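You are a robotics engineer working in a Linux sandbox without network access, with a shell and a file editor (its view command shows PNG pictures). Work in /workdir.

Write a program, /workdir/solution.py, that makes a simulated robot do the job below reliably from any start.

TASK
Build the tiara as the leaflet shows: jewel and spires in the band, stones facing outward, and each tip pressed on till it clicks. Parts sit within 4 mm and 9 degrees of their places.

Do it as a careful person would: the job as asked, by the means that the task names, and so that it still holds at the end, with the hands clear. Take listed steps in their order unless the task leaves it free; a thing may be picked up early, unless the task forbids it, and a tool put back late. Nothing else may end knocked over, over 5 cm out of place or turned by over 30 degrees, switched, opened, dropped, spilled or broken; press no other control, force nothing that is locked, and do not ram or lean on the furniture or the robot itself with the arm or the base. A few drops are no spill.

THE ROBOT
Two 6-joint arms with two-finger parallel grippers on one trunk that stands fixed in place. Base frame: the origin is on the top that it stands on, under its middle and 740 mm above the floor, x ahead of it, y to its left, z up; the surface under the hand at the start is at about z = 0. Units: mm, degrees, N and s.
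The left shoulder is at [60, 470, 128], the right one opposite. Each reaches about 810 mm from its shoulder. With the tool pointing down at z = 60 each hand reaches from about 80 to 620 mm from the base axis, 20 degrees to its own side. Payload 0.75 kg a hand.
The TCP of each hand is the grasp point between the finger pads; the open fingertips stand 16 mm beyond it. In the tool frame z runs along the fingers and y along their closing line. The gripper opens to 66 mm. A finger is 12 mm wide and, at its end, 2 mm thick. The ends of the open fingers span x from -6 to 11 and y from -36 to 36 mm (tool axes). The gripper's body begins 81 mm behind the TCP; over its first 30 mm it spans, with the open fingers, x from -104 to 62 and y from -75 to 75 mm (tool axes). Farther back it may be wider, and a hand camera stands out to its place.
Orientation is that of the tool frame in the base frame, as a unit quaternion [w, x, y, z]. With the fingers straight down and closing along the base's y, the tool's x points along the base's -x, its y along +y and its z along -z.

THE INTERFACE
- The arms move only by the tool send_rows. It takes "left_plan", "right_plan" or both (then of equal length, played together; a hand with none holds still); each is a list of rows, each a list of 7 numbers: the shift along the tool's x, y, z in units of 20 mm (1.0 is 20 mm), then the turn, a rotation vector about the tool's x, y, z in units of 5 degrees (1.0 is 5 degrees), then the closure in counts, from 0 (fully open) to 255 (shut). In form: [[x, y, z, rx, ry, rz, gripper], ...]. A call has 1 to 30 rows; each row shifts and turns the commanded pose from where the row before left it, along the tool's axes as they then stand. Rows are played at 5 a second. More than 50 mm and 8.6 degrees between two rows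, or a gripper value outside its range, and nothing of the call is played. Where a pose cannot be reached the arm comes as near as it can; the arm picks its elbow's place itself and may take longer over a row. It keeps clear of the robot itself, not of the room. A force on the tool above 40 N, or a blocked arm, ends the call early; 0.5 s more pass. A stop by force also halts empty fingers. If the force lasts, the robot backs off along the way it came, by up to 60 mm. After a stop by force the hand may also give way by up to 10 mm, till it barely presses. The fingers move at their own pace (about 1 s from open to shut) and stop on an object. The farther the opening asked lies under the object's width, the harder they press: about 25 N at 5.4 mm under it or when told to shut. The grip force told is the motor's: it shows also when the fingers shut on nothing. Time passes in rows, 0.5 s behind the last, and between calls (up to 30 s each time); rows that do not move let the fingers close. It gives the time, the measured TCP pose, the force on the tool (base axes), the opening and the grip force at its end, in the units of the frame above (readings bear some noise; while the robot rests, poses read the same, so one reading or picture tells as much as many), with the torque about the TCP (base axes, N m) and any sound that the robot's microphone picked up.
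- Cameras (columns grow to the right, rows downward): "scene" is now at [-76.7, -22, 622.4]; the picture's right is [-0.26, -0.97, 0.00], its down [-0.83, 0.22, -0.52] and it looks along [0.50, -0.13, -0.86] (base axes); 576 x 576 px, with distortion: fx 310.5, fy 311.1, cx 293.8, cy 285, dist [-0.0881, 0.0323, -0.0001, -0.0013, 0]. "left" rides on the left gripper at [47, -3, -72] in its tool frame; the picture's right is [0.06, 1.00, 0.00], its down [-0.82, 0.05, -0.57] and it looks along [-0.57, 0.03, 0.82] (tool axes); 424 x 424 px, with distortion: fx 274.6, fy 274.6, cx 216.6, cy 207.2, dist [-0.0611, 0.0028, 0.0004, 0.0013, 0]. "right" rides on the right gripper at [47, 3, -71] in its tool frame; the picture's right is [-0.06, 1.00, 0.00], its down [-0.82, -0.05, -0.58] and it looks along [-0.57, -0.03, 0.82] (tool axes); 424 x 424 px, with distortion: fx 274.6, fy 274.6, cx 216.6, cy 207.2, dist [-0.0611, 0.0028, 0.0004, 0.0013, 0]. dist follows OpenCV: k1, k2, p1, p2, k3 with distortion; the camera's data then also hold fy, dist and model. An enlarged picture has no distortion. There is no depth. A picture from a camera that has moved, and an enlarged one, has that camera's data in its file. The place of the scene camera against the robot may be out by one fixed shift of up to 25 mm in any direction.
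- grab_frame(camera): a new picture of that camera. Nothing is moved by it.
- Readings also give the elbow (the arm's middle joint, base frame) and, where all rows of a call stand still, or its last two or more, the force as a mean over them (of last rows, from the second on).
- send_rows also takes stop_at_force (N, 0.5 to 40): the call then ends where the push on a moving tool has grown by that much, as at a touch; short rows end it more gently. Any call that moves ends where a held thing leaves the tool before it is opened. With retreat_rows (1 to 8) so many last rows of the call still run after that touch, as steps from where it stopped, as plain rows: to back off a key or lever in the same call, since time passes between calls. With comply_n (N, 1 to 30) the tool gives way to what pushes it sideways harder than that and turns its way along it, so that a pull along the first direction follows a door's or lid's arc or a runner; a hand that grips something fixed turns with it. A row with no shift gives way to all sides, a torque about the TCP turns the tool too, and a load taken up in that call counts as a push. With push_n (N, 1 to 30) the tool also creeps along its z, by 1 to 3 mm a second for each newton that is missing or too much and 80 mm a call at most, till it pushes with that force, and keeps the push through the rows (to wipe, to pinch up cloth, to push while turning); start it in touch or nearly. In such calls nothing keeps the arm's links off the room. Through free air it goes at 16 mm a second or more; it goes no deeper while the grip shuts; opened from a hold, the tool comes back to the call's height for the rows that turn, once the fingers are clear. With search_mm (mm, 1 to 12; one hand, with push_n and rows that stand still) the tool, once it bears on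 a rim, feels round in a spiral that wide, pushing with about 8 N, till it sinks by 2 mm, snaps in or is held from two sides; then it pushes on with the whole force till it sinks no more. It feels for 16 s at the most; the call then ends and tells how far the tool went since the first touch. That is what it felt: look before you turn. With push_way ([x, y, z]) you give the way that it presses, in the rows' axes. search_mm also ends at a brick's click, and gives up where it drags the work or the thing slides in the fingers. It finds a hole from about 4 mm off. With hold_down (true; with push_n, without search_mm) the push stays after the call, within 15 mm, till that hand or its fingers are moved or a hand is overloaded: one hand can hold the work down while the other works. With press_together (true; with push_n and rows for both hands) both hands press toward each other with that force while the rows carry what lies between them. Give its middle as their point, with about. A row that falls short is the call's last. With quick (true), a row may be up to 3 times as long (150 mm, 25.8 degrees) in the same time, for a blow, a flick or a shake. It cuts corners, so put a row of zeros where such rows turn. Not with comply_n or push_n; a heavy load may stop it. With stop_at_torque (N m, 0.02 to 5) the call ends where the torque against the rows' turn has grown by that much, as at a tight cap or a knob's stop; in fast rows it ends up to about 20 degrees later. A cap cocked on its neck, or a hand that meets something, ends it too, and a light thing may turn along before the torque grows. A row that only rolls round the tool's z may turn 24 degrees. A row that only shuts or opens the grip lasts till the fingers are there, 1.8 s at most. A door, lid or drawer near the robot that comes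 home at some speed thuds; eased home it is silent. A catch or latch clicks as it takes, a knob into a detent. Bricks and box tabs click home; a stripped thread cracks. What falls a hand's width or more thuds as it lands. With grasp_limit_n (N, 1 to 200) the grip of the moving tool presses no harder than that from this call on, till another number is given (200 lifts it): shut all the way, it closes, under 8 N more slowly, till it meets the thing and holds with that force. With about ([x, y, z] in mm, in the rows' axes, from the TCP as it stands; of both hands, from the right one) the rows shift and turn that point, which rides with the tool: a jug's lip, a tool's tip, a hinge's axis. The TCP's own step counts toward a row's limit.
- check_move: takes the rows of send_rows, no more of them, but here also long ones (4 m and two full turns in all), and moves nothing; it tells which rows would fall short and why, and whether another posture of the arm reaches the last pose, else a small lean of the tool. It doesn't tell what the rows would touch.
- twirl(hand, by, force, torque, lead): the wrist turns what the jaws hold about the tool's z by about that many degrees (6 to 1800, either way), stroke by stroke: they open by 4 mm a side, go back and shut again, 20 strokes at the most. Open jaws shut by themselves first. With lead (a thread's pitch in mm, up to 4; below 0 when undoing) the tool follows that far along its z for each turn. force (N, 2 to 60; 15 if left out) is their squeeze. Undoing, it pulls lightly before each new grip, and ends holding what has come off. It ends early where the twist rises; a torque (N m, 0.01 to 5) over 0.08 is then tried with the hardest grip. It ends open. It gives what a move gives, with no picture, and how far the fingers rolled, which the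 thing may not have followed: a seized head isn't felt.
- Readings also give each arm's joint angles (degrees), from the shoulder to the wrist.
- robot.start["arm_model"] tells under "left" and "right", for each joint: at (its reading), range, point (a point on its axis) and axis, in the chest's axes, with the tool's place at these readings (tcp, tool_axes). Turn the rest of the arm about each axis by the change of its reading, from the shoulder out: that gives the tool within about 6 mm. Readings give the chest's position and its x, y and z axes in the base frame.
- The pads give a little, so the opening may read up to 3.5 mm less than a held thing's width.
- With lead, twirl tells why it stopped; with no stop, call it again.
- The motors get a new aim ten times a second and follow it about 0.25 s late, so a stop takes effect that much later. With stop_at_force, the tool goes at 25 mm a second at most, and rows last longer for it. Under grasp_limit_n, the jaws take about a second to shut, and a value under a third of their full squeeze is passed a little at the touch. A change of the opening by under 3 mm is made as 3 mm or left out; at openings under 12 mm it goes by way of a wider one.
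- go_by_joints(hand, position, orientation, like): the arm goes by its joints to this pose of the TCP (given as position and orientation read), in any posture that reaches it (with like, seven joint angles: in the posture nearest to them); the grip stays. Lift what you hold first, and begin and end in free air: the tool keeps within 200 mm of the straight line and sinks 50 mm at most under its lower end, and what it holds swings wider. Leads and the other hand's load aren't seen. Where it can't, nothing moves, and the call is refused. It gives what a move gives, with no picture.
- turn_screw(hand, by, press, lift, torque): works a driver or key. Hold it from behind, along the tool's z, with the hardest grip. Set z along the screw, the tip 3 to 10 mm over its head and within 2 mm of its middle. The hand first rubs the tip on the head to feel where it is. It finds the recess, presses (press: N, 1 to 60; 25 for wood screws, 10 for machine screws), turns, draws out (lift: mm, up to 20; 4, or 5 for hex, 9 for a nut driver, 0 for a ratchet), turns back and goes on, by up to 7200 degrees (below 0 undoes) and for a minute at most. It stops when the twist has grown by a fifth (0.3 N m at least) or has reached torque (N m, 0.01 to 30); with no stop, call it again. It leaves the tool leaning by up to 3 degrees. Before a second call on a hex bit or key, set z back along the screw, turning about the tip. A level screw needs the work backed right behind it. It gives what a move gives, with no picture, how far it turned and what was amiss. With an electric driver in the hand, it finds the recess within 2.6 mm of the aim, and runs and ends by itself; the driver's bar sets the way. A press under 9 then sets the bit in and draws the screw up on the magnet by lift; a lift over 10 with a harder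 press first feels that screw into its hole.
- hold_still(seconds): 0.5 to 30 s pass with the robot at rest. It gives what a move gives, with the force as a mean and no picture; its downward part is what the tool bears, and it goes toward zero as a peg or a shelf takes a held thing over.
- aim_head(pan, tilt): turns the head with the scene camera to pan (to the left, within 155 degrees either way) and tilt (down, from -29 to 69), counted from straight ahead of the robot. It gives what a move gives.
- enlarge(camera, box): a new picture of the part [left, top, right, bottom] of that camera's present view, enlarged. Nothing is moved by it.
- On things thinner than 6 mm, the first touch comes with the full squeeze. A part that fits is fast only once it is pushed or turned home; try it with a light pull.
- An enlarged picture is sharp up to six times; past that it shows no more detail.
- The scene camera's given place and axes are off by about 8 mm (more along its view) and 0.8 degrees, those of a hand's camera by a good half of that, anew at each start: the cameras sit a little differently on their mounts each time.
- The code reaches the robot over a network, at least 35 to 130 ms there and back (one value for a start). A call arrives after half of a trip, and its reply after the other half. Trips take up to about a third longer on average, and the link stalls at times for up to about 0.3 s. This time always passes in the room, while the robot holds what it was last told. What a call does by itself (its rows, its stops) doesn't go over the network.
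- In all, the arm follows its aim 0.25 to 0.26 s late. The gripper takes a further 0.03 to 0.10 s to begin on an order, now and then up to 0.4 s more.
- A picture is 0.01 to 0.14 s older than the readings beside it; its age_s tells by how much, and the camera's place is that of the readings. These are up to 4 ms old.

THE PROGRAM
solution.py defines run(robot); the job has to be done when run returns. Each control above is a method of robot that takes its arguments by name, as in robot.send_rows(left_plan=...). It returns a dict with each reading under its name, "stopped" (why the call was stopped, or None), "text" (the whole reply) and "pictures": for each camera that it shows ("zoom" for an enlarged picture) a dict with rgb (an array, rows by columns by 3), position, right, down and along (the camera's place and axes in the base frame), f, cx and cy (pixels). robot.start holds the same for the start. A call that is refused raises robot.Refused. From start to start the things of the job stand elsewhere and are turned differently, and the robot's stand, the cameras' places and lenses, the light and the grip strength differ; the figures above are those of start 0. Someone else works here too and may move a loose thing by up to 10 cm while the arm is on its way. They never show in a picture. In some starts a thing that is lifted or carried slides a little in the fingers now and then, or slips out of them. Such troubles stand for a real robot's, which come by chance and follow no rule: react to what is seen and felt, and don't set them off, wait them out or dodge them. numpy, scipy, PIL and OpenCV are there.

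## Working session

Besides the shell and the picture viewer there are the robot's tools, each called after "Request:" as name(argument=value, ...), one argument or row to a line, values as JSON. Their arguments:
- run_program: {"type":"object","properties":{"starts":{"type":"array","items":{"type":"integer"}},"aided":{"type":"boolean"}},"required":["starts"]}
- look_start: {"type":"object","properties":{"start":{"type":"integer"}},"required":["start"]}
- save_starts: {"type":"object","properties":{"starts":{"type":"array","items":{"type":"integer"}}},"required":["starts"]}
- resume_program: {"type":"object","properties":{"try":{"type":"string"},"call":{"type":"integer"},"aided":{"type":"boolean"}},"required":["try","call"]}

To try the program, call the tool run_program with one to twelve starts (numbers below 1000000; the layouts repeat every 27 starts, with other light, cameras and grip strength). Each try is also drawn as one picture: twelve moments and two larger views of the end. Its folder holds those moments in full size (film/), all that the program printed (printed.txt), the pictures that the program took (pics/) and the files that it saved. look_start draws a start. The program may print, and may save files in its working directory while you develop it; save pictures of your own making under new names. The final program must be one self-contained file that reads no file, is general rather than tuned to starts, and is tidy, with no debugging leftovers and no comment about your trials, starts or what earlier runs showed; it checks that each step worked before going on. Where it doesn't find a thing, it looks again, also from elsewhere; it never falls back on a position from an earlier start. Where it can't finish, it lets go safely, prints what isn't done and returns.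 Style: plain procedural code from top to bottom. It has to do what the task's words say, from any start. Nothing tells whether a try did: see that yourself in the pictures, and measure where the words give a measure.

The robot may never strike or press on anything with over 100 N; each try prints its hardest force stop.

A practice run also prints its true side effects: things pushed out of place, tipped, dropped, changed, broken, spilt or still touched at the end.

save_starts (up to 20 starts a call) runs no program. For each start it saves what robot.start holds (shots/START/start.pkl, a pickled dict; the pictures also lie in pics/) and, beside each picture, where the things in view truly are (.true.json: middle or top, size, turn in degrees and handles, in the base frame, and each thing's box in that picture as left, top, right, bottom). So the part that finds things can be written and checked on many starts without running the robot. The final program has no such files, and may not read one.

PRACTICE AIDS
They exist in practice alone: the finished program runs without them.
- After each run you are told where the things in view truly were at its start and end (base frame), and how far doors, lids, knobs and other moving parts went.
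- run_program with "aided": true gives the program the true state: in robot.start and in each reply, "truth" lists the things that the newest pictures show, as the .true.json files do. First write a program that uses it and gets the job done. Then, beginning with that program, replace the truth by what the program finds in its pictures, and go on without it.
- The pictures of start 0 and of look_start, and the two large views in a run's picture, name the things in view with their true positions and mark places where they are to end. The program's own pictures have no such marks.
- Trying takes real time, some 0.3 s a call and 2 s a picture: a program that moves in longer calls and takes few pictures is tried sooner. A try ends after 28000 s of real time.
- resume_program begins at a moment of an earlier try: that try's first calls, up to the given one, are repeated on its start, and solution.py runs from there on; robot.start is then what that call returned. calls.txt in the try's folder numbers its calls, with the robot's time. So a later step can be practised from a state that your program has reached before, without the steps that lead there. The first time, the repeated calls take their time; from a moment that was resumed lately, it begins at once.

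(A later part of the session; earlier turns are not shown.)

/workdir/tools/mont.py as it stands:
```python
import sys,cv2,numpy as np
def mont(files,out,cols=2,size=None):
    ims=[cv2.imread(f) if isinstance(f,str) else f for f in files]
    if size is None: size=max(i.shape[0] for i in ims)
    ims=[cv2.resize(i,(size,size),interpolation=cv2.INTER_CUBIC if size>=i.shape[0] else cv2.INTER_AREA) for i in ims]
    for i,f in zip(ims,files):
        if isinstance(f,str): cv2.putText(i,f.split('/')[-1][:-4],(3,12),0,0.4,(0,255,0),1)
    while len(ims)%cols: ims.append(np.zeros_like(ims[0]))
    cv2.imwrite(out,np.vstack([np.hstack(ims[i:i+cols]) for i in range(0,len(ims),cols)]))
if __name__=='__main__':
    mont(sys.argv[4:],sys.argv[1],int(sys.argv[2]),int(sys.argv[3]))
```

```bash
cd /workdir && cat src/80_work.py src/90_main.py src/dbg.py
```

```text
# ---------------------------------------------------------------- taking and putting down

def raised(at, height):
    return shifted(at, Z * height)


def holding(arm):
    return arm.grip == 255 and arm.opening > 1.2


def come_over(cell, planner):
    """Brings a hand over the part that the planner chooses, and checks the plan from there. Gives the plan."""
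    for _ in range(4):
        plan = planner()
        if plan is None:
            return None
        arm, part, grasp = plan.arm, plan.part, plan.grasp
        note('PLAN', part.name, arm.name, 'ease %.1f' % plan.ease, 'opening', grasp.opening, 'lean', [int(np.arccos(-(t @ grasp.tool)[2, 2]) / RAD) for t in (plan.start, plan.goal)], plan.start[:3, 3], plan.goal[:3, 3])  #DBG
        park(cell, other_arm(cell, arm))
        travel(cell, arm, raised(plan.start @ grasp.tool, 30), grasp.opening + 8)
        if not find_again(cell, part, carry(plan.start @ grasp.tool, PAD)):
            raise Trouble('the %s is not where it was' % part.name)
        start = min(alike_poses(part, part.pose), key=lambda at: np.abs(gap_between(at, plan.start)[3:]).max())
        cloud = cloud_of(others_than(cell, part))
        if np.abs(gap_between(start, plan.start)).max() < 14 and \
                best_pose(cell, arm, [start], grasp, cloud, min(plan.ease / 2, 1))[1] is not None:
            part.pose = plan.start = start
            return plan
    raise Trouble('the %s is hard to make out' % part.name)


def take(cell, plan):
    """Grips the part from above and lifts it."""
    arm, part = plan.arm, plan.part
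    target = plan.start @ plan.grasp.tool
    set_grip(cell, arm, plan.grasp.opening)
    glide(cell, arm, raised(target, 13))
    home_in(cell, arm, raised(target, 13), PAD, 0.9, 3)
    glide(cell, arm, target, 3, free=False)
    for _ in range(2):
        miss = carry(tool_of(arm), PAD) - carry(target, PAD)
        if np.linalg.norm(miss) > 1.1:
            glide(cell, arm, target, 3, free=False)
    miss = carry(tool_of(arm), PAD) - carry(target, PAD)
    state('at grasp', cell, arm, target)  #DBG
    if np.linalg.norm(miss) > 3.5:
        raise Trouble('the fingers did not get round the %s' % part.name)
    set_grip(cell, arm, 0)
    if not holding(arm):
        raise Trouble('the fingers missed the %s' % part.name)
    arm.load, arm.hold, arm.taken = part, inverse(target) @ part.pose, Record(host=part.host, pose=part.pose)
    arm.hold[[0, 2], 3] = (inverse(tool_of(arm)) @ part.pose)[[0, 2], 3]
    part.host = None
    state('shut', cell, arm, target)  #DBG
    glide(cell, arm, raised(tool_of(arm), 24), 4, free=False)
    follow_load(cell, arm)


def follow_load(cell, arm):
    """Notes where the load has got to."""
    if not holding(arm):
        raise Trouble('the %s slipped out of the fingers' % arm.load.name)
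    put(cell, arm.load, tool_of(arm) @ arm.hold)


def release(cell, arm, opening):
    """Opens the fingers and takes them straight up, off the part."""
    part = arm.load
    follow_load(cell, arm)
    set_grip(cell, arm, opening)
    arm.load = None
    top = carry(part.pose, part.shape.points)[:, 2].max()
    glide(cell, arm, raised(tool_of(arm), top + 12 - carry(tool_of(arm), PAD)[2]), free=False)


def put_down(cell, arm, goal):
    """Sets the load down on the table or on a mat."""
    part = arm.load
    travel(cell, arm, raised(goal, 22) @ inverse(arm.hold))
    follow_load(cell, arm)
    glide(cell, arm, raised(goal, 6) @ inverse(arm.hold))
    glide(cell, arm, raised(goal, -0.5) @ inverse(arm.hold), 2, free=False)
    state('put down', cell, arm, goal @ inverse(arm.hold))  #DBG
    release(cell, arm, arm.opening + 9)
    put(cell, part, goal)


def lay_out(cell, tip):
    """Takes a tip to a handy place."""
    DBG.tag = 'lay out'  #DBG
    plan = come_over(cell, lambda: plan_laying_out(cell, tip))
    if plan is None:
        raise Trouble('a %s lies where it cannot be gripped' % tip.name)
    take(cell, plan)
    put_down(cell, plan.arm, plan.goal)


# ---------------------------------------------------------------- joining

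def line_up(cell, arm, host, place, entry):
    """Holds the load just over its place on the host, going by pictures of both. Gives the tool's pose at that place.

    The place is given in the host's frame; entry is how far above it the load first meets the host.
    """
    part = arm.load
    upright = host.name in SPIRES
    goal, height = host.pose @ place @ inverse(arm.hold), entry + 8
    if np.abs(gap_between(tool_of(arm), raised(goal, height))).max() > 8:
        travel(cell, arm, raised(goal, entry + 16))
    glide(cell, arm, raised(goal, height))
    for turn in range(7):
        follow_load(cell, arm)
        views = look_from_all(cell, carry(host.pose @ place, Z * (entry + 3)), 64)
        spread = freedom(host.pose, (1, 1, 0.4), (1.5, 1.5, 1), Z * 7) if upright else \
            freedom(host.pose, (1.2, 1.2, 0.2), (0.05, 0.05, 0.6))
        if not refit(cell, views, host, spread * (1.0 if turn == 0 or upright else 0.4), 0.3, 0.3):
            raise Trouble('the %s is not where it was' % host.name)
        for view in views:
            view.pose = view.pose @ pose((*-view.slip, 0))
        tool = tool_of(arm)
        spread = freedom(tool, (1, 0.4, 1), (1.5, 4 if upright else 2, 1.5), carry(tool, PAD) - part.pose[:3, 3])
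        if not (refit(cell, views, part, spread * (1.0 if turn == 0 else 0.4), 0.04, 0.38)
                or refit(cell, views, part, spread * 3, 0.04, 0.3)):
            raise Trouble('the %s is not held as it was' % part.name)
        arm.hold = inverse(tool) @ part.pose
        goal = host.pose @ place @ inverse(arm.hold)
        miss, tilt = short_of(arm, goal), np.linalg.norm(gap_between(tool, goal)[3:])
        note('line up', turn, miss, 'tilt %.1f' % tilt)  #DBG
        if turn and miss[2] < entry + 5.5 and np.hypot(*miss[:2]) < 0.6 + turn / 10 and tilt < 2 + turn / 2:
            break
        height = entry + (3.5 if np.hypot(*miss[:2]) + tilt / 3 < 4.5 else 8)
        glide(cell, arm, raised(goal, height))
        if height < entry + 8:
            home_in(cell, arm, raised(goal, height), arm.hold[:3, 3], 0.5, 4)
    return goal


def short_of(arm, goal):
    """Where the foot of the load is, against where it would be with the tool at the goal."""
    return carry(tool_of(arm), arm.hold[:3, 3]) - carry(goal, arm.hold[:3, 3])


def insert(cell, arm, host, place, entry):
    """Slides the tab of the load into a slot of the host and lets go."""
    part = arm.load
    for _ in range(4):
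        goal = line_up(cell, arm, host, place, entry)
        glide(cell, arm, raised(goal, entry - 6), 2, free=False)
        state('entered', cell, arm, goal)  #DBG
        if short_of(arm, goal)[2] < entry - 2:
            for push in (0, 5, 10):
                glide(cell, arm, raised(goal, -1.2), 2, free=False, push=push)
                state('down %d' % push, cell, arm, goal)  #DBG
                if short_of(arm, goal)[2] < 1.3:
                    release(cell, arm, arm.opening + 9)
                    part.pose, part.host = host.pose @ place, host
                    return
        glide(cell, arm, raised(goal, entry + 10), 3, free=False)
    raise Trouble('the %s does not go into its slot' % part.name)


def press(cell, arm, goal):
    """Presses down toward the goal, ever harder, till the tip clicks. Tells whether it did."""
    cell.sounds, aside = '', np.zeros(3)
    for height, push in [(2.5, 0)] + [(0, push) for push in (0, 5, 10, 14, 18, 22, 26, 30, 34, 38)]:
        glide(cell, arm, shifted(goal, aside + Z * height), 2, free=False, push=push)
        miss = short_of(arm, goal)
        note('press', height, push, miss, 'F', arm.force, 'w', arm.opening)  #DBG
        if 'snap' in cell.sounds or 'click' in cell.sounds:
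            return True
        if np.hypot(*miss[:2]) > 4 or miss[2] < -1.5 or push >= 14 and miss[2] > PIN - 0.5:
            break
        aside[:2] = np.clip(aside[:2] - 0.5 * miss[:2], -2.5, 2.5)
    return False


def comes_along(cell, arm, spire, goal):
    """Lifts the tip a little, and tells whether the spire hangs on it."""
    tip, stood = arm.load, spire.pose
    glide(cell, arm, raised(goal, PIN + 4), 2, free=False)
    follow_load(cell, arm)
    views = look_from_all(cell, tip.pose[:3, 3] - 15 * Z, 80)
    hanging = thing(spire.name, raised(stood, 7))
    standing = thing(spire.name, stood)
    for trial, rise in ((hanging, 1.5), (standing, 0.4)):
        fit(views, trial, others_than(cell, spire), freedom(stood, (1, 1, rise), (2.5, 2.5, 1.5), Z * 7), 0.3)
    note('PULL', hanging.support, standing.support, hanging.pose[2, 3] - stood[2, 3])  #DBG
    return hanging.support > standing.support and hanging.pose[2, 3] > stood[2, 3] + 3


def press_on(cell, arm, spire, place):
    """Presses the tip in the hand onto the spire's pin and lets go. Tells whether it clicked."""
    tip = arm.load
    for _ in range(5):
        goal = line_up(cell, arm, spire, place, PIN)
        clicked = press(cell, arm, goal)
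        if clicked or comes_along(cell, arm, spire, goal):
            clicked = clicked or press(cell, arm, goal)
            glide(cell, arm, raised(goal, np.clip(short_of(arm, goal)[2], -1, PIN)), 3, free=False)
            release(cell, arm, arm.opening + 8)
            tip.pose, tip.host = spire.pose @ place, spire
            return clicked
    raise Trouble('the %s does not go onto its pin' % tip.name)


def sits_well(cell, part):
    """Whether the pictures show the part at the pose noted for it."""
    before = part.pose
    views = look_from_all(cell, carry(before, part.shape.middle), max(HEIGHTS[part.name] + 20, 64))
    seen = refit(cell, views, part, freedom(before, (1, 1, 1.2), (1.5, 1.5, 1.5), before[:3, 2] * 7), 0.3, 0.3)
    gap = gap_between(before, part.pose)
    note('SITS', seen, gap)  #DBG
    return seen and np.linalg.norm(gap[:3]) < 3.5 and np.linalg.norm(gap[3:]) < 7


def build_in(cell, name, socket):
    """Puts a jewel or a spire of this kind into this socket of the band."""
    plan = come_over(cell, lambda: plan_insertion(cell, name, socket))
    if plan is None:
        raise Trouble('no %s is within reach' % name)
    take(cell, plan)
    insert(cell, plan.arm, cell.band, SOCKETS[socket] @ pose(Z * SEAT), SOCKET_TOP - SEAT)
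    if not sits_well(cell, plan.part):
        raise Trouble('the %s does not sit in its socket' % name)
    plan.part.socket = socket


def crown(cell, name, socket):
    """Presses a tip of this kind onto the spire in this socket."""
    spire = built_in(cell, SPIRES[abs(socket)], socket)
    for _ in range(3):
        tips = [tip for tip in loose_tips(cell) if tip.name == name]
        if not tips:
            raise Trouble('no %s was found' % name)
        tip = max(tips, key=lambda tip: worth(plan_move(cell, tip, [seat_on(spire)])))
        DBG.tag = '%s %s' % (name, socket)  #DBG
        plan = come_over(cell, lambda: plan_move(cell, tip, [seat_on(spire)], 2.0 if not tip.laid_out else 0.3))
        if plan:
            take(cell, plan)
            clicked = press_on(cell, plan.arm, spire, inverse(spire.pose) @ plan.goal)
            if not sits_well(cell, tip):
                tip.host = None
                raise Trouble('the %s does not sit on its spire' % name)
            if not clicked:
                raise Trouble('the %s did not click' % name)
            tip.socket = socket
            return
        lay_out(cell, tip)
        tip.laid_out = True
    raise Trouble('no way was found to put a %s on' % name)
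# ---------------------------------------------------------------- the job

def overview(cell):
    return [look(cell, None, np.array([x, y, 5.0]), 230) for x in (150, 300, 450) for y in (-500, -335, -170, -5, 160)]


def take_stock(cell):
    """Looks at the whole table with the arms out of the way, and notes where everything is."""
    DBG.tag = 'stock'  #DBG
    for arm in cell.arms:
        park(cell, arm)
    cell.covariance[:9, :9] += np.diag([3.0, 3.0, 1.0] * 3) ** 2
    for mat in cell.mats:
        calibrate(cell, look(cell, None, mat[:3, 3], 330))
    lay_out_mats(cell)
    views = overview(cell)
    band = cell.band
    if not (band.pose[2, 3] > -5 and refit(cell, look_from_all(cell, band.pose[:3, 3] + 15 * Z, 230), band,
                                           freedom(band.pose, (2, 2, 0.3), (0.2, 0.2, 2)), 0.3, 0.36)
            or find_band(cell, views)):
        raise Trouble('the band was not found')
    find_tips(cell, views)


def choose_site(cell):
    """The pose of the band, flat on its mat, at which the tiara is easiest to build."""
    mat = cell.mats[BAND_MAT]
    sites = [pose(carry(mat, (x, y, 0.1)), Z * azimuth)
             for x, y in ((-18, 12), (8, 12), (-18, -12)) for azimuth in range(165, 256, 15)]
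    return max(sites, key=lambda site: ease_of_building(cell, site))


def set_up_band(cell):
    """Clears the band's mat of tips, and turns the band so that both arms can work on it."""
    cell.site = choose_site(cell)
    note('SITE', cell.site[:3, 3], azimuth_of(cell.site[:3, 0]), ease_of_building(cell, cell.site))  #DBG
    for tip in loose_tips(cell):
        if np.linalg.norm(head_of(tip) - cell.site[:3, 3]) < BAND_ROOM:
            lay_out(cell, tip)
    DBG.tag = 'band'  #DBG
    plan = come_over(cell, lambda: plan_move(cell, cell.band, [cell.site]))
    if plan is None:
        raise Trouble('the band cannot be moved to its mat')
    take(cell, plan)
    put_down(cell, plan.arm, plan.goal)
    park(cell, plan.arm)
    if not refit(cell, look_from_all(cell, cell.site[:3, 3], 230), cell.band,
                 freedom(cell.site, (2, 2, 0.2), (0.1, 0.1, 2)), 0.3, 0.3):
        raise Trouble('the band is not where it was put')


def let_go(cell):
    for arm in cell.arms:
        if arm.load and holding(arm):
            if arm.taken.host:
                insert(cell, arm, arm.taken.host, pose(Z * HOLDER_SEAT), HOLDER_TOP - HOLDER_SEAT)
            else:
                put_down(cell, arm, arm.taken.pose)
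        arm.load = None


def run(robot):
    cell = Record(robot=robot, parts=[], sounds='', site=None)
    cell.left, cell.right = cell.arms = [make_arm(robot, 'left'), make_arm(robot, 'right')]
    start_filter(cell)
    try:
        get_ready(cell)
        cell.band = thing('band', pose(-500 * Z))
        cell.parts.append(cell.band)
        for attempt in range(7):
            try:
                let_go(cell)
                take_stock(cell)
                if cell.site is None or np.abs(gap_between(cell.site, cell.band.pose)).max() > 15:
                    set_up_band(cell)
                for name, socket in INSERTIONS:
                    DBG.tag = '%s %s' % (name, socket)  #DBG
                    if not built_in(cell, name, socket):
                        build_in(cell, name, socket)
                for name, socket in PRESSINGS:
                    if not built_in(cell, name, socket):
                        crown(cell, name, socket)
                break
            except Trouble as trouble:
                note('TROUBLE', trouble)  #DBG
                look_from_all(cell, carry(tool_of(cell.last), PAD), 90)  #DBG
                print(trouble)
        for arm in cell.arms:
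            park(cell, arm)
        print('missing', [step for step in INSERTIONS + PRESSINGS if not built_in(cell, *step)])
    finally:
        dump(cell)
import pickle, time
np.set_printoptions(precision=2, suppress=True, linewidth=200)
DBG = Record(moves=[], views=[], lines=[], tag='', calls=0, t0=time.time(), keep=True)
def note(*a):
    DBG.lines.append('[%d v%d] ' % (DBG.calls, len(DBG.views)) + ' '.join(str(x) for x in a))
def log_move(cell, arm, reply):
    DBG.calls += 1; cell.last = arm
    DBG.moves.append(dict(call=DBG.calls, tag=DBG.tag, arm=arm.name, aim=arm.aim.copy(), q=arm.q.copy(), bias=arm.bias.copy(), tool=tool_of(arm), force=arm.force, opening=arm.opening, time=reply['time'], grip_force=reply[arm.name + '_grip_force'], extra={k: v for k, v in reply.items() if k != 'text' and not k.startswith(('left', 'right', 'chest', 'head ', 'pictures', 'time'))}))
    if reply['stopped']: note('STOP', reply['stopped'])
    for line in reply['text'].split('\n'):
        if not line.startswith(('left', 'right', 'chest', 'head ', 'time')): note('TEXT', line)
def log_view(cell, view):
    DBG.calls += 1
    view.index = len(DBG.views)
    DBG.views.append(dict(call=DBG.calls, tag=DBG.tag, arm=view.arm and view.arm.name, f=view.f, centre=view.centre, q=view.q, pose=view.pose.copy(), opening=view.arm and view.arm.opening, arms=[(a.q.copy(), a.opening) for a in cell.arms], mount=view.arm and view.arm.mount.copy()))
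    DBG.views[-1]['png'] = cv2.imencode('.jpg', view.rgb.astype(np.uint8)[:, :, ::-1], [cv2.IMWRITE_JPEG_QUALITY, 98, cv2.IMWRITE_JPEG_SAMPLING_FACTOR, cv2.IMWRITE_JPEG_SAMPLING_FACTOR_444])[1]
def plain(x):
    if isinstance(x, Record): return {k: plain(v) for k, v in vars(x).items() if k not in ('robot', 'reply', 'shape', 'rgb', 'gradients', 'limbs', 'last', 'last_fit')} | {'__rec': 1}
    if isinstance(x, (list, tuple)): return [plain(v) for v in x]
    return x
def dump(cell):
    open('notes.txt', 'w').write('\n'.join(DBG.lines) + '\nreal %.0f s\n' % (time.time() - DBG.t0))
    start = dict(cell.robot.start)
    pickle.dump(dict(moves=DBG.moves, views=DBG.views, fits=DBG.fits, cell=plain(cell), start=start), open('log.pkl', 'wb'))
DBG.fits = []
def log_fit(views, thing, indices, fitness, start, slack):
    DBG.last_fit = dict(views=[v.index for v in views], poses=[v.pose.copy() for v in views], name=getattr(thing, 'name', ''), pose=thing.pose.copy(), start=start, points=[carry(thing.pose, thing.shape.points[i]).astype(np.float32) for i in indices], fitness=fitness.astype(np.float16), slack=slack, doubt=np.sqrt(np.diag(thing.doubt)))
    if DBG.last_fit['name'] in TIPS and __import__('sys')._getframe(2).f_code.co_name == 'fit_resting_tip':
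        thing.last_fit = DBG.last_fit; return
    DBG.fits.append(DBG.last_fit)
    if DBG.keep: note('fit', len(DBG.fits) - 1, DBG.last_fit['name'], 'views', DBG.last_fit['views'], 'n', [len(i) for i in indices], 'score %.2f' % fitness.mean(), 'moved', gap_between(start, thing.pose), 'slack %.2f' % np.abs(slack).max())
def state(tag, cell, arm, target):
    note(tag, 'err', gap_between(target, tool_of(arm)), 'F', arm.force, 'w', arm.opening, cell.reply[arm.name + '_grip_force'], 'q', arm.q.round())
```

```bash
cd /workdir; cat tools/env.py tools/ed.py; ls runs | tail -15
```

```text
# loads the program's sources into one namespace for offline work
import sys, pickle, glob, json, os, time
sys.path.insert(0,'/workdir/tools')
for _f in sorted(glob.glob('/workdir/src/[0-9]*.py'))+['/workdir/src/dbg.py']:
    exec(compile(open(_f).read(), _f, 'exec'))
from mont import mont
def unplain(x):
    if isinstance(x, dict) and x.get('__rec'): return Record(**{k: unplain(v) for k, v in x.items() if k != '__rec'})
    if isinstance(x, list): return [unplain(v) for v in x]
    return x
def load(d):
    L = pickle.load(open(d + '/log.pkl', 'rb'))
    cell = L['cell'] if isinstance(L['cell'], Record) else unplain(L['cell'])
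    cell.left, cell.right = cell.arms
    cell.robot = Record(start=L['start']); cell.scene_given = getattr(cell, 'scene_given', picture_pose(L['start']['pictures']['scene'])); cell.setbacks = 0; cell.duds = []
    views = []; W = {}
    for i, v in enumerate(L['views']):
        r = Record(**v); r.index = i; r.limbs = [l for a, (q, w) in zip(cell.arms, v.get('arms', ())) for l in limbs(a, q, w) if a.name != v['arm'] or l.name == 'finger']; r.arm = getattr(cell, v['arm']) if v['arm'] else None
        r.wood = wood_hue(np.asarray(L['start']['pictures'][v['arm'] or 'scene']['rgb']) + 6.0) if i < 1000 and (v['arm'] or 'scene') not in W else W[v['arm'] or 'scene']; W[v['arm'] or 'scene'] = r.wood
        views.append(r)
    cell.fits = L.get('fits')
    for p in getattr(cell, 'parts', []) + getattr(cell, 'fixtures', []): p.shape = SHAPES[p.name]; p.missing = getattr(p, 'missing', False)
    return cell, views, L['moves']
def pic(v):
    v.rgb = cv2.imdecode(v.png, 1)[:, :, ::-1].astype(np.float32); return v
def plane(v, T, xr, yr, g=0.05, grid=2):
    """picture laid on the xy plane of pose T, with a grid; x to the right, y up"""
    xs = np.arange(xr[0], xr[1], g); ys = np.arange(yr[1], yr[0], -g)
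    x, y = np.meshgrid(xs, ys)
    px = project(v, carry(T, np.dstack([x, y, 0 * x]))).astype(np.float32)
    im = cv2.remap(pic(v).rgb, px, None, cv2.INTER_CUBIC).clip(0, 255).astype(np.uint8)[:, :, ::-1].copy()
    o = im.copy()
    for a in np.arange(np.ceil(xr[0] / grid) * grid, xr[1], grid):
        c = int(round((a - xr[0]) / g)); cv2.line(o, (c, 0), (c, 9999), (0, 255, 0), 1); cv2.putText(im, '%g' % a, (c + 2, 12), 0, 0.38, (0, 255, 255), 1); cv2.putText(o, '%g' % a, (c + 2, 12), 0, 0.38, (0, 255, 255), 1)
    for a in np.arange(np.ceil(yr[0] / grid) * grid, yr[1], grid):
        c = int(round((yr[1] - a) / g)); cv2.line(o, (0, c), (9999, c), (0, 255, 0), 1); cv2.putText(im, '%g' % a, (2, c - 2), 0, 0.38, (0, 255, 255), 1); cv2.putText(o, '%g' % a, (2, c - 2), 0, 0.38, (0, 255, 255), 1)
    return cv2.addWeighted(im, 0.7, o, 0.3, 0)
def side(ims, out='/workdir/v/s.png'):
    h = max(i.shape[0] for i in ims)
    cv2.imwrite(out, np.hstack([np.vstack([i, np.zeros((h - len(i), i.shape[1], 3), np.uint8)]) for i in ims]))
def triangulate(vs, pxs):
    A = np.zeros((3, 3)); b = np.zeros(3)
    for v, p in zip(vs, pxs):
        r = rays(v, np.array(p, float)); M = np.eye(3) - np.outer(r, r); A += M; b += M @ v.pose[:3, 3]
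    return np.linalg.solve(A, b)
def pic(v):
    if getattr(v,'rgb',None) is None: v.rgb = cv2.imdecode(v.png, 1)[:, :, ::-1].astype(np.float32); v.gradients = None
    return v
def draw(V, *fits, k=2, crop=False):
    """pictures of the fits' views with the model's points: green where borne out"""
    ims = {}
    for F in fits:
        n = 0
        for i, P, pts in zip(F['views'], F['poses'], F['points']):
            v = pic(V[i]); v = Record(**vars(v)); v.pose = P
            if i not in ims:
                ims[i] = cv2.resize(v.rgb[:, :, ::-1].astype(np.uint8), None, fx=k, fy=k, interpolation=cv2.INTER_CUBIC)
                cv2.putText(ims[i], '%d %s %.2f' % (i, F['name'], F['fitness'].mean()), (3, 14), 0, 0.5, (0, 255, 255), 1)
            for p, f in zip(project(v, pts), F['fitness'][n:]):
                cv2.circle(ims[i], tuple(int(c) for c in np.round(((p + 0.5) * k - 0.5) * 16)), 14, (0, 255, 0) if f > 0.4 else (0, 0, 255), -1, cv2.LINE_AA, 4)
            n += len(pts)
    return list(ims.values())
def tune(score, params, steps, rounds=3, show=True):
    """coordinate search; params dict, steps dict"""
    best = score(params)
    for r in range(rounds):
        for k, s in steps.items():
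            s = s * 0.5 ** r
            for sign in (1, -1):
                ok = False
                for _ in range(6):
                    p = dict(params); p[k] += sign * s; v = score(p)
                    if v <= best: break
                    best, params, ok = v, p, True
                if ok: break
        if show: print('%.3f' % best, {k: round(float(v), 2) for k, v in params.items()})
    score(params)
    return params
class Still:
    """a robot that only gives enlargements of its start pictures"""
    def __init__(s, n): s.start = pickle.load(open('/workdir/shots/%d/start.pkl' % n, 'rb')); s.n = n
    def enlarge(s, camera, box):
        p = s.start['pictures'][camera]; n = len(p['rgb']); k = n / (box[2] - box[0])
        K = np.array([[p['f'], 0, p['cx']], [0, p.get('fy', p['f']), p['cy']], [0, 0, 1]])
        K2 = np.array([[p['f'] * k, 0, (p['cx'] - box[0] + .5) * k - .5], [0, p['f'] * k, (p['cy'] - box[1] + .5) * k - .5], [0, 0, 1]])
        return {'pictures': {'zoom': dict(p, rgb=cv2.undistort(np.array(p['rgb']), K, np.array(p['dist']), None, K2), f=K2[0, 0], cx=K2[0, 2], cy=K2[1, 2])}}
def truth(n): return json.load(open(glob.glob('/workdir/shots/%d/pics/*scene.true.json' % n)[0]))['things']
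def still_cell(n):
    robot = Still(n); cell = Record(robot=robot, scene_given=picture_pose(robot.start['pictures']['scene']), setbacks=0, duds=[])
    cell.left, cell.right = cell.arms = [make_arm(robot, 'left'), make_arm(robot, 'right')]
    start_filter(cell); return cell
def sub(f,a,b):
    f=f if '/' in f or f.endswith('.py') else __import__('glob').glob('/workdir/src/%s*.py'%f)[0]
    s=open(f).read(); assert s.count(a)>=1,(f,a); open(f,'w').write(s.replace(a,b))
def func(f,name,text):
    """replaces a whole top-level function"""
    import re
    f=__import__('glob').glob('/workdir/src/%s*.py'%f)[0]; s=open(f).read()
    m=re.search(r'^def %s\(.*?(?=^\S|\Z)'%name,s,re.S|re.M); assert m,name
    open(f,'w').write(s[:m.start()]+(text.strip('\n')+'\n\n\n' if text.strip() else '')+s[m.end():])
015_start3
015_start8
016_start17
017_start0
017_start13
017_start17
018_start13
019_start31
019_start32
019_start33
019_start34
019_start36
019_start38
019_start39
019_start41
```

View /workdir/start0/pics/000_scene.png

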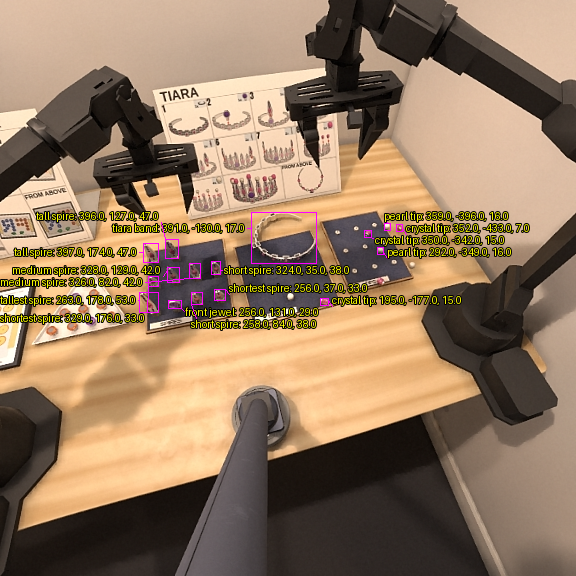

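```bash
cd /workdir && export OMP_NUM_THREADS=1; python tools/presses.py p runs/019_start31 runs/019_start32 | head -70; grep -n "TROUBLE\|STOP\|TEXT" runs/019_start41/notes.txt | head -20
```

```text
== runs/019_start31
550 crystal R 44 n1 (-0.4 -0.5) | -0.2  0.4 5.2 F 8 | 5.0 4.7 3.1 2.8 2.6 0.2 SNAP 22
590 crystal R 59 n1 (-0.1  0.1) | -0.2 -0.2 5.8 F 6 | 5.2 4.0 3.6 3.0 0.6 SNAP 18
646 crystal R 44 n1 ( 0.3 -0.2) |  0.2  1.4 6.0 F 6 | 5.7 4.5 3.4 2.9 2.9 0.2 SNAP 22
705 crystal R 44 n1 ( 0.7 -0.1) |  0.8  0.3 5.5 F 5 | 4.6 3.3 2.9 0.1 SNAP 14
762 crystal R 43 n1 (-0.5 -0.2) |  0.8  1.4 5.5 F 6 | 5.2 3.8 3.3 2.9 -0.2 SNAP 18
798 pearl   R 15 n1 ( 0.2 -0.1) |  0.3  1.9 5.5 F 8 | 4.8 3.2 3.1 3.0 2.6 0.2 SNAP 22
835 pearl   R 15 n1 ( 0.1 -0.1) |  1.1  1.5 4.9 F 7 | 3.1 2.7 2.8 2.7 2.8 2.4 -0.1 SNAP 26
874 pearl   R 15 n1 ( 0.1  0.2) | -0.0  2.0 5.7 F 5 | 3.7 3.2 2.7 2.9 0.4 SNAP 18
914 pearl   R 24 n1 ( 0.1 -0.5) | -0.1  1.0 5.5 F 5 | 4.2 3.9 2.7 0.3 SNAP 14

== runs/019_start32
765 crystal R 51 n1 (-0.4 -0.1) |  0.4  2.2 6.4 F 5 | 6.2 6.1 6.1 6.2 FAIL
784 crystal R 51 n1 ( 0.2  0.3) | -1.3  0.7 5.4 F 2 | 4.6 3.4 2.6 2.1 -0.2 SNAP 18
823 crystal R 60 n1 ( 0.0 -0.1) |  2.1  2.0 5.7 F 6 | 4.8 3.1 2.8 2.7 2.1 -0.0 SNAP 22
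881 crystal R 51 n1 (-0.2  0.6) |  0.8  1.7 6.4 F 8 | 5.4 5.2 4.0 3.3 0.8 SNAP 18
941 crystal R 51 n1 ( 0.2  0.2) | -0.9  0.3 5.4 F 6 | 4.6 3.7 2.9 2.5 0.1 SNAP 18
996 crystal R 51 n1 ( 0.2  0.0) | -0.1  1.5 5.7 F 5 | 5.2 4.8 3.0 2.6 2.4 -0.3 SNAP 22
1044 pearl   R 15 n2 ( 0.1 -0.5) |  1.4  1.9 5.0 F 7 | 4.2 3.0 2.8 2.5 2.5 0.3 SNAP 22
1082 pearl   R 14 n1 ( 0.6  0.2) |  2.1  1.2 5.2 F 8 | 4.8 4.5 3.6 3.5 3.4 2.7 0.1 SNAP 26
1184 pearl   R 52 n2 (-0.3 -0.3) | -0.3  0.1 5.3 F 8 | 5.0 3.8 2.9 2.5 -0.2 SNAP 18
1243 pearl   R 51 n1 ( 0.3 -0.1) | -0.8  1.4 6.8 F 5 | 5.9 5.3 4.2 3.6 3.2 0.5 SNAP 22

145:[246 v109] STOP stopped in row 8 (right hand): the held thing left the tool; the commanded pose is now the measured one
146:[246 v109] TEXT stopped in row 8 (right hand): the held thing left the tool; the commanded pose is now the measured one
147:[247 v109] TROUBLE the right arm was stopped: stopped in row 8 (right hand): the held thing left the tool; the commanded pose is now the measured one
174:[279 v137] TROUBLE the tall spire is not where it was
201:[312 v165] TROUBLE the tall spire is not where it was
228:[345 v193] TROUBLE the tall spire is not where it was
255:[378 v221] TROUBLE the tall spire is not where it was
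282:[411 v249] TROUBLE the tall spire is not where it was
309:[444 v277] TROUBLE the tall spire is not where it was
```

```bash
cd /workdir && export OMP_NUM_THREADS=1; python tools/presses.py i runs/019_start31 runs/019_start32 runs/019_start36 | head -60; cat tools/presses.py
```

```text
== runs/019_start31

128 front   L 15 n2 (-0.6 -0.2) | -1.0  0.4 11.7 |
141 front   L 15 n1 ( 0.2  0.0) | -0.3  0.8  7.1 | 0.6 sits 0.8
179 tallest L 25 n2 ( 0.3  0.3) | -0.2  0.4  6.6 | -1.4 sits -0.0
218 tall    R 44 n1 (-0.2 -0.4) |  0.6  0.6  9.0 | -0.2 sits 0.1
259 tall    L 25 n2 (-0.4 -0.6) | -0.7  0.9  4.9 | -0.7 sits 0.2
290 medium  R 25 n1 ( 0.5 -0.0) |  0.5  0.1  6.5 | -0.4 sits -0.3
335 medium  L 15 n2 (-0.3 -0.5) | -0.3  0.6  6.5 | -0.9 sits 0.4
371 short   R 25 n1 (-0.3 -0.1) |  0.7  1.5 10.3 | -0.2 sits 0.1
429 short   L 15 n4 ( 0.1  0.1) | -0.2  0.2  6.2 | -0.9 sits 0.4
470 shortes R 15 n2 (-0.1  0.1) |  0.6  0.7  7.9 | -0.6 sits 0.1
513 shortes L 0 n2 (-0.3 -0.1) | -0.5  0.6  4.8 | -0.1 sits 0.5
== runs/019_start32

150 front   L 14 n3 (-0.1  0.6) | -0.3  0.1  7.9 | 0.2 sits 0.9
198 tallest L 25 n3 ( 0.5 -0.6) | -0.3  0.7  6.3 | 1.7 1.6 1.6
254 tallest L 25 n6 (-0.2 -0.5) | -0.4  0.5  7.2 | 1.5 1.6 1.6
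279 tallest L 25 n2 ( 0.1  0.5) |  0.3 -0.0  7.0 | 1.7 1.6 1.5
326 tallest L 25 n5 ( 0.6 -0.8) | -0.1 -0.9  8.4 | 1.5 1.4 1.4
348 tallest L 25 n1 (-0.3 -0.3) | -0.2  0.3  6.4 | -0.1
400 tallest L 24 n1 (-0.4 -0.2) |  0.2 -0.3  7.7 | 0.7 sits -0.3
436 tall    R 35 n1 ( 0.1  0.1) |  0.1 -0.0  8.3 | -0.5 sits -0.4
478 tall    L 25 n2 (-0.0 -0.1) | -0.1 -1.0  9.6 | 1.0 sits 0.1
516 medium  R 25 n1 ( 0.2 -0.3) |  0.5  0.7  7.7 | -0.2 sits -0.5
558 medium  L 15 n2 (-0.3 -0.6) |  1.4 -2.4 11.5 |
579 medium  L 15 n2 ( 0.0 -0.3) |  0.1 -1.3  9.5 | 9.2 -1.1 sits -0.2
614 short   R 25 n1 (-0.0 -0.0) |  1.9  2.9 12.1 |
628 short   R 25 n1 ( 0.2 -0.2) |  0.9  0.6  6.9 | -0.7 sits -0.0
661 short   L 15 n1 ( 0.3 -0.5) | -0.5  0.4  7.2 | 0.1 sits 0.1
696 shortes R 15 n1 (-0.1 -0.2) | -0.0 -0.1  5.3 | -0.2 sits -0.2
732 shortes L 0 n1 ( 0.2 -0.0) | -0.4 -0.3  6.6 | -0.5 sits 0.5
== runs/019_start36

116 front   R 14 n1 ( 0.3 -0.2) |  0.1  0.1  6.2 | -0.0 sits 0.2
147 tallest R 35 n1 (-0.0 -0.4) |  1.9  2.1 11.8 |
158 tallest R 35 n1 ( 0.1 -0.2) |  0.1  0.3  6.9 | -0.4 sits -0.3
191 tall    R 35 n1 (-0.1 -0.4) |  0.6  0.1  8.2 | -0.1 sits -0.6
225 tall    L 34 n1 ( 0.1 -0.5) |  1.3 -2.7 12.2 |
238 tall    L 34 n1 (-0.3  0.6) | -0.0 -0.1  9.2 | -0.5 sits 0.2
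273 medium  R 25 n1 (-0.1  0.3) | -0.3  0.3  7.4 | -0.6 sits 0.1
308 medium  L 24 n1 (-0.5  0.4) | -0.2 -0.1  7.4 | -0.5 sits 0.2
346 short   R 15 n1 ( 0.6  0.1) |  0.2  0.2  7.5 | 0.5 sits -0.1
379 short   R 0 n1 (-0.5  0.1) | -0.3  0.5  8.9 | -0.6 sits -0.1
411 shortes R 35 n1 ( 0.2 -0.3) |  0.5  0.5  8.7 | -0.5 sits 0.2
442 shortes R 0 n1 ( 0.2 -0.5) | -0.5  0.1  4.7 | -1.3 sits -0.1
# table of press attempts and insertions
import sys,re
num=lambda s:[float(x) for x in re.findall(r'-?\d+\.?\d*(?:e-?\d+)?',s)]
for d in sys.argv[2:]:
    print('==',d); row=None; mode=sys.argv[1]
    for l in open(d+'/notes.txt'):
        if ' PLAN ' in l: plan=l.split('PLAN ')[1]; plan='%-7s %s %s'%(plan.split()[0][:7], 'R' if 'right' in plan else 'L', re.search(r'lean \[(.*?)\]',plan).group(1).split(', ')[1])
        if ' line up ' in l: lu=num(l.split('line up')[1])
        if mode=='p':
            if ' press ' in l:
                v=num(l.split('press')[1])
                if v[0]>0 and row is None: row=[]; head='%s %s n%d (%4.1f %4.1f)'%(l.split()[0][1:],plan,lu[0],lu[1],lu[2])
                if row is not None: row.append(v)
                if snap and row: print(head,'| %4.1f %4.1f %3.1f F%2.0f |'%(*row[0][2:5],row[0][7]),' '.join('%.1f'%r[4] for r in row[1:]),'SNAP',int(v[1])); row=None
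            if 'PULL' in l and row: print(head,'| %4.1f %4.1f %3.1f F%2.0f |'%(*row[0][2:5],row[0][7]),' '.join('%.1f'%r[4] for r in row[1:]),'FAIL'); row=None
            snap='heard: snap' in l
        else:
            if ' entered ' in l: v=num(l.split('err')[1]); print('\n%s %s n%d (%4.1f %4.1f) | %4.1f %4.1f %4.1f'%(l.split()[0][1:],plan,lu[0],lu[1],lu[2],*v[:3]),end=' |')
            if '] down ' in l: print(' %.1f'%num(l.split('err')[1])[2],end='')
            if ' SITS' in l and 'crystal' not in plan and 'pearl' not in plan: print(' sits %.1f'%num(l.split('SITS')[1])[2],end='')
    print()
```

```bash
cd /workdir && python - <<'E'
import re,glob,numpy as np
num=lambda s:[float(x) for x in re.findall(r'-?\d+\.?\d*(?:e-?\d+)?',s)]
R={}
for d in glob.glob('runs/019_*/notes.txt'):
    for l in open(d):
        if '] press ' in l:
            v=num(l.split('press')[1]); R.setdefault((v[0],v[1]),[]).append(v[5:8])
for k in sorted(R): a=np.array(R[k]); n=np.linalg.norm(a,axis=1); print(k,len(a),'Fz %.1f..%.1f mean %.1f |F| max %.1f'%(a[:,2].min(),a[:,2].max(),a[:,2].mean(),n.max()))
E
sed -n 1,60p runs/019_start41/notes.txt | cut -c1-170 | grep -v "\] fit" | head -40; cat tools/lg.py tools/fits.py
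```

```text
(0.0, 0.0) 40 Fz 5.5..14.1 mean 9.3 |F| max 14.9
(0.0, 5.0) 40 Fz 7.4..16.9 mean 10.3 |F| max 18.1
(0.0, 10.0) 39 Fz 8.0..16.3 mean 11.0 |F| max 18.0
(0.0, 14.0) 37 Fz 7.9..18.7 mean 11.5 |F| max 19.4
(0.0, 18.0) 24 Fz 9.0..18.0 mean 11.4 |F| max 19.8
(0.0, 22.0) 12 Fz 9.9..20.4 mean 12.5 |F| max 22.2
(0.0, 26.0) 3 Fz 11.2..19.4 mean 14.1 |F| max 20.6
(0.0, 30.0) 1 Fz 16.8..16.8 mean 16.8 |F| max 17.5
(0.0, 34.0) 1 Fz 19.7..19.7 mean 19.7 |F| max 20.9
(2.5, 0.0) 40 Fz 2.4..11.3 mean 6.9 |F| max 11.5
[5 v1] cal None 186 247 rms 0.14 surprise 1.3 True
[6 v2] cal None 631 675 rms 0.07 surprise 37.1 True
[7 v3] cal None 929 951 rms 0.06 surprise 12.3 True
[8 v4] cal None 642 658 rms 0.08 surprise 9.6 True
[9 v5] room leaflet x 513 slope -0.01 y -342..70 wall -639 -0.00
[11 v6] cal left 320 334 rms 0.17 surprise 4.3 True
[13 v7] cal left 193 214 rms 0.14 surprise 0.7 True
[15 v8] cal left 141 158 rms 0.12 surprise 2.1 True
[18 v9] cal left 302 342 rms 0.10 surprise 2.4 True
[22 v12] cal left 349 366 rms 0.14 surprise 1.0 True
[24 v13] cal left 449 465 rms 0.20 surprise 1.7 True
[26 v14] cal left 202 287 rms 0.27 surprise 1.3 True
[28 v15] cal left 512 643 rms 0.22 surprise 4.4 True
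[29 v16] room leaflet x 528 slope -0.01 y -342..70 wall -634 -0.01
[31 v17] cal right 399 417 rms 0.13 surprise 3.9 True
[33 v18] cal right 332 347 rms 0.11 surprise 2.5 True
[35 v19] cal right 365 378 rms 0.09 surprise 3.0 True
[38 v20] cal right 484 523 rms 0.08 surprise 1.5 True
[42 v23] cal right 402 447 rms 0.10 surprise 4.8 True
[44 v24] cal right 310 347 rms 0.15 surprise 1.4 True
[46 v25] cal right 364 408 rms 0.11 surprise 0.8 True
[48 v26] cal right 755 808 rms 0.17 surprise 4.6 True
[49 v27] room leaflet x 533 slope -0.02 y -338..74 wall -632 -0.01
[50 v28] cal None 625 670 rms 0.06 surprise 0.8 True
[51 v29] cal None 928 949 rms 0.06 surprise 0.9 True
[52 v30] cal None 642 660 rms 0.08 surprise 4.5 True
[67 v45] band ring 0.71 [ 333 -148   18] 260
[70 v48] rests 12 crystal tip [(89, -146, 38, 0.35), (89, -145, 34, 0.33), (0, -33, 27, 0.34), (89, 100, 7, 0.27), (89, 144, 3, 0.26)]
[70 v48] tip 0.98 [ 205.  -472.5    8. ]
[70 v48] rests 13 crystal tip [(89, -114, 22, 0.36), (89, -112, 21, 0.36), (0, 111, 9, 0.31), (89, 153, 7, 0.3), (148, 172, 7, 0.29)]
[70 v48] tip 0.97 [ 481.  -331.5    8. ]
[70 v48] rests 14 crystal tip [(89, 120, 56, 0.43), (0, -25, 28, 0.34), (149, -3, 18, 0.29), (90, 97, 14, 0.29), (90, 142, 10, 0.28)]
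[70 v48] tip 0.94 [ 439.  -313.5    8. ]
[70 v48] rests 15 crystal tip [(89, -52, 41, 0.45), (89, 127, 10, 0.31), (0, 52, 2, 0.27), (89, 69, 0, 0.24), (90, 78, -1, 0.24)]
[70 v48] tip 0.91 [ 149.5 -117.     8. ]
[70 v48] rests 16 crystal tip [(89, 146, 71, 0.48), (89, 147, 68, 0.47), (0, -106, 51, 0.43), (149, 142, 38, 0.34), (149, 158, 29, 0.32)]
[70 v48] tip 0.85 [ 364.  -280.5    8. ]
[70 v48] rests 17 pearl tip [(0, 63, 126, 0.73), (89, 143, 100, 0.58), (89, 129, 94, 0.56), (149, -72, 77, 0.43), (89, 69, 67, 0.48)]
[70 v48] tip 0.79 [ 272.5 -322.5   16. ]
[70 v48] rests 18 pearl tip [(90, -140, 65, 0.48), (0, -104, 57, 0.45), (90, 133, 50, 0.43), (89, -135, 39, 0.39), (89, 178, 37, 0.37)]
import pickle, numpy as np, cv2, sys
sys.path.insert(0,'/workdir/tools')
from mont import mont
def load(d):
    return pickle.load(open(d+'/log.pkl','rb'))
def img(v): return cv2.imdecode(v['png'],1)
def sheet(views, out, cols, size, ids=None):
    ims=[]
    for i,v in enumerate(views):
        im=cv2.resize(img(v),(size,size),interpolation=cv2.INTER_AREA if size<len(img(v)) else cv2.INTER_CUBIC)
        cv2.putText(im,str(ids[i] if ids else i),(4,16),0,0.55,(0,255,255),2)
        ims.append(im)
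    while len(ims)%cols: ims.append(0*ims[0])
    cv2.imwrite(out,np.vstack([np.hstack(ims[i:i+cols]) for i in range(0,len(ims),cols)]))
if __name__=='__main__':
    L=load(sys.argv[1]); sel=sys.argv[2]
    if sel[0].isdigit():
        ids=[]
        for p in sel.split(','):
            a=p.split('-'); ids+=list(range(int(a[0]),int(a[-1])+1))
    else: ids=[i for i,v in enumerate(L['views']) if v['tag']==sel]
    print(ids, img(L['views'][ids[0]]).shape)
    sheet([L['views'][i] for i in ids],'/workdir/v/s.png',int(sys.argv[3]),int(sys.argv[4]),ids)
# usage: fits.py RUN fit ids... [-vID view ids] -> v/s.png
exec(open('/workdir/tools/env.py').read())
ims=[]; size=400
for a in sys.argv[1:]:
    if a.startswith('runs'): cell,V,M=load(a)
    elif a[0]=='s': size=int(a[1:])
    elif a[0]=='v': im=pic(V[int(a[1:])]).rgb[:,:,::-1].astype(np.uint8).copy(); cv2.putText(im,a,(3,16),0,.6,(0,255,255),1); ims.append(im)
    else: ims+=draw(V,*[cell.fits[int(b)] for b in a.split('+')],k=1)
ims=[cv2.resize(i,(size,size),interpolation=cv2.INTER_AREA) for i in ims]; c=min(len(ims),1600//size)
ims+=[0*ims[0]]*(-len(ims)%c)
cv2.imwrite('/workdir/v/s.png',np.vstack([np.hstack(ims[i:i+c]) for i in range(0,len(ims),c)]))
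```

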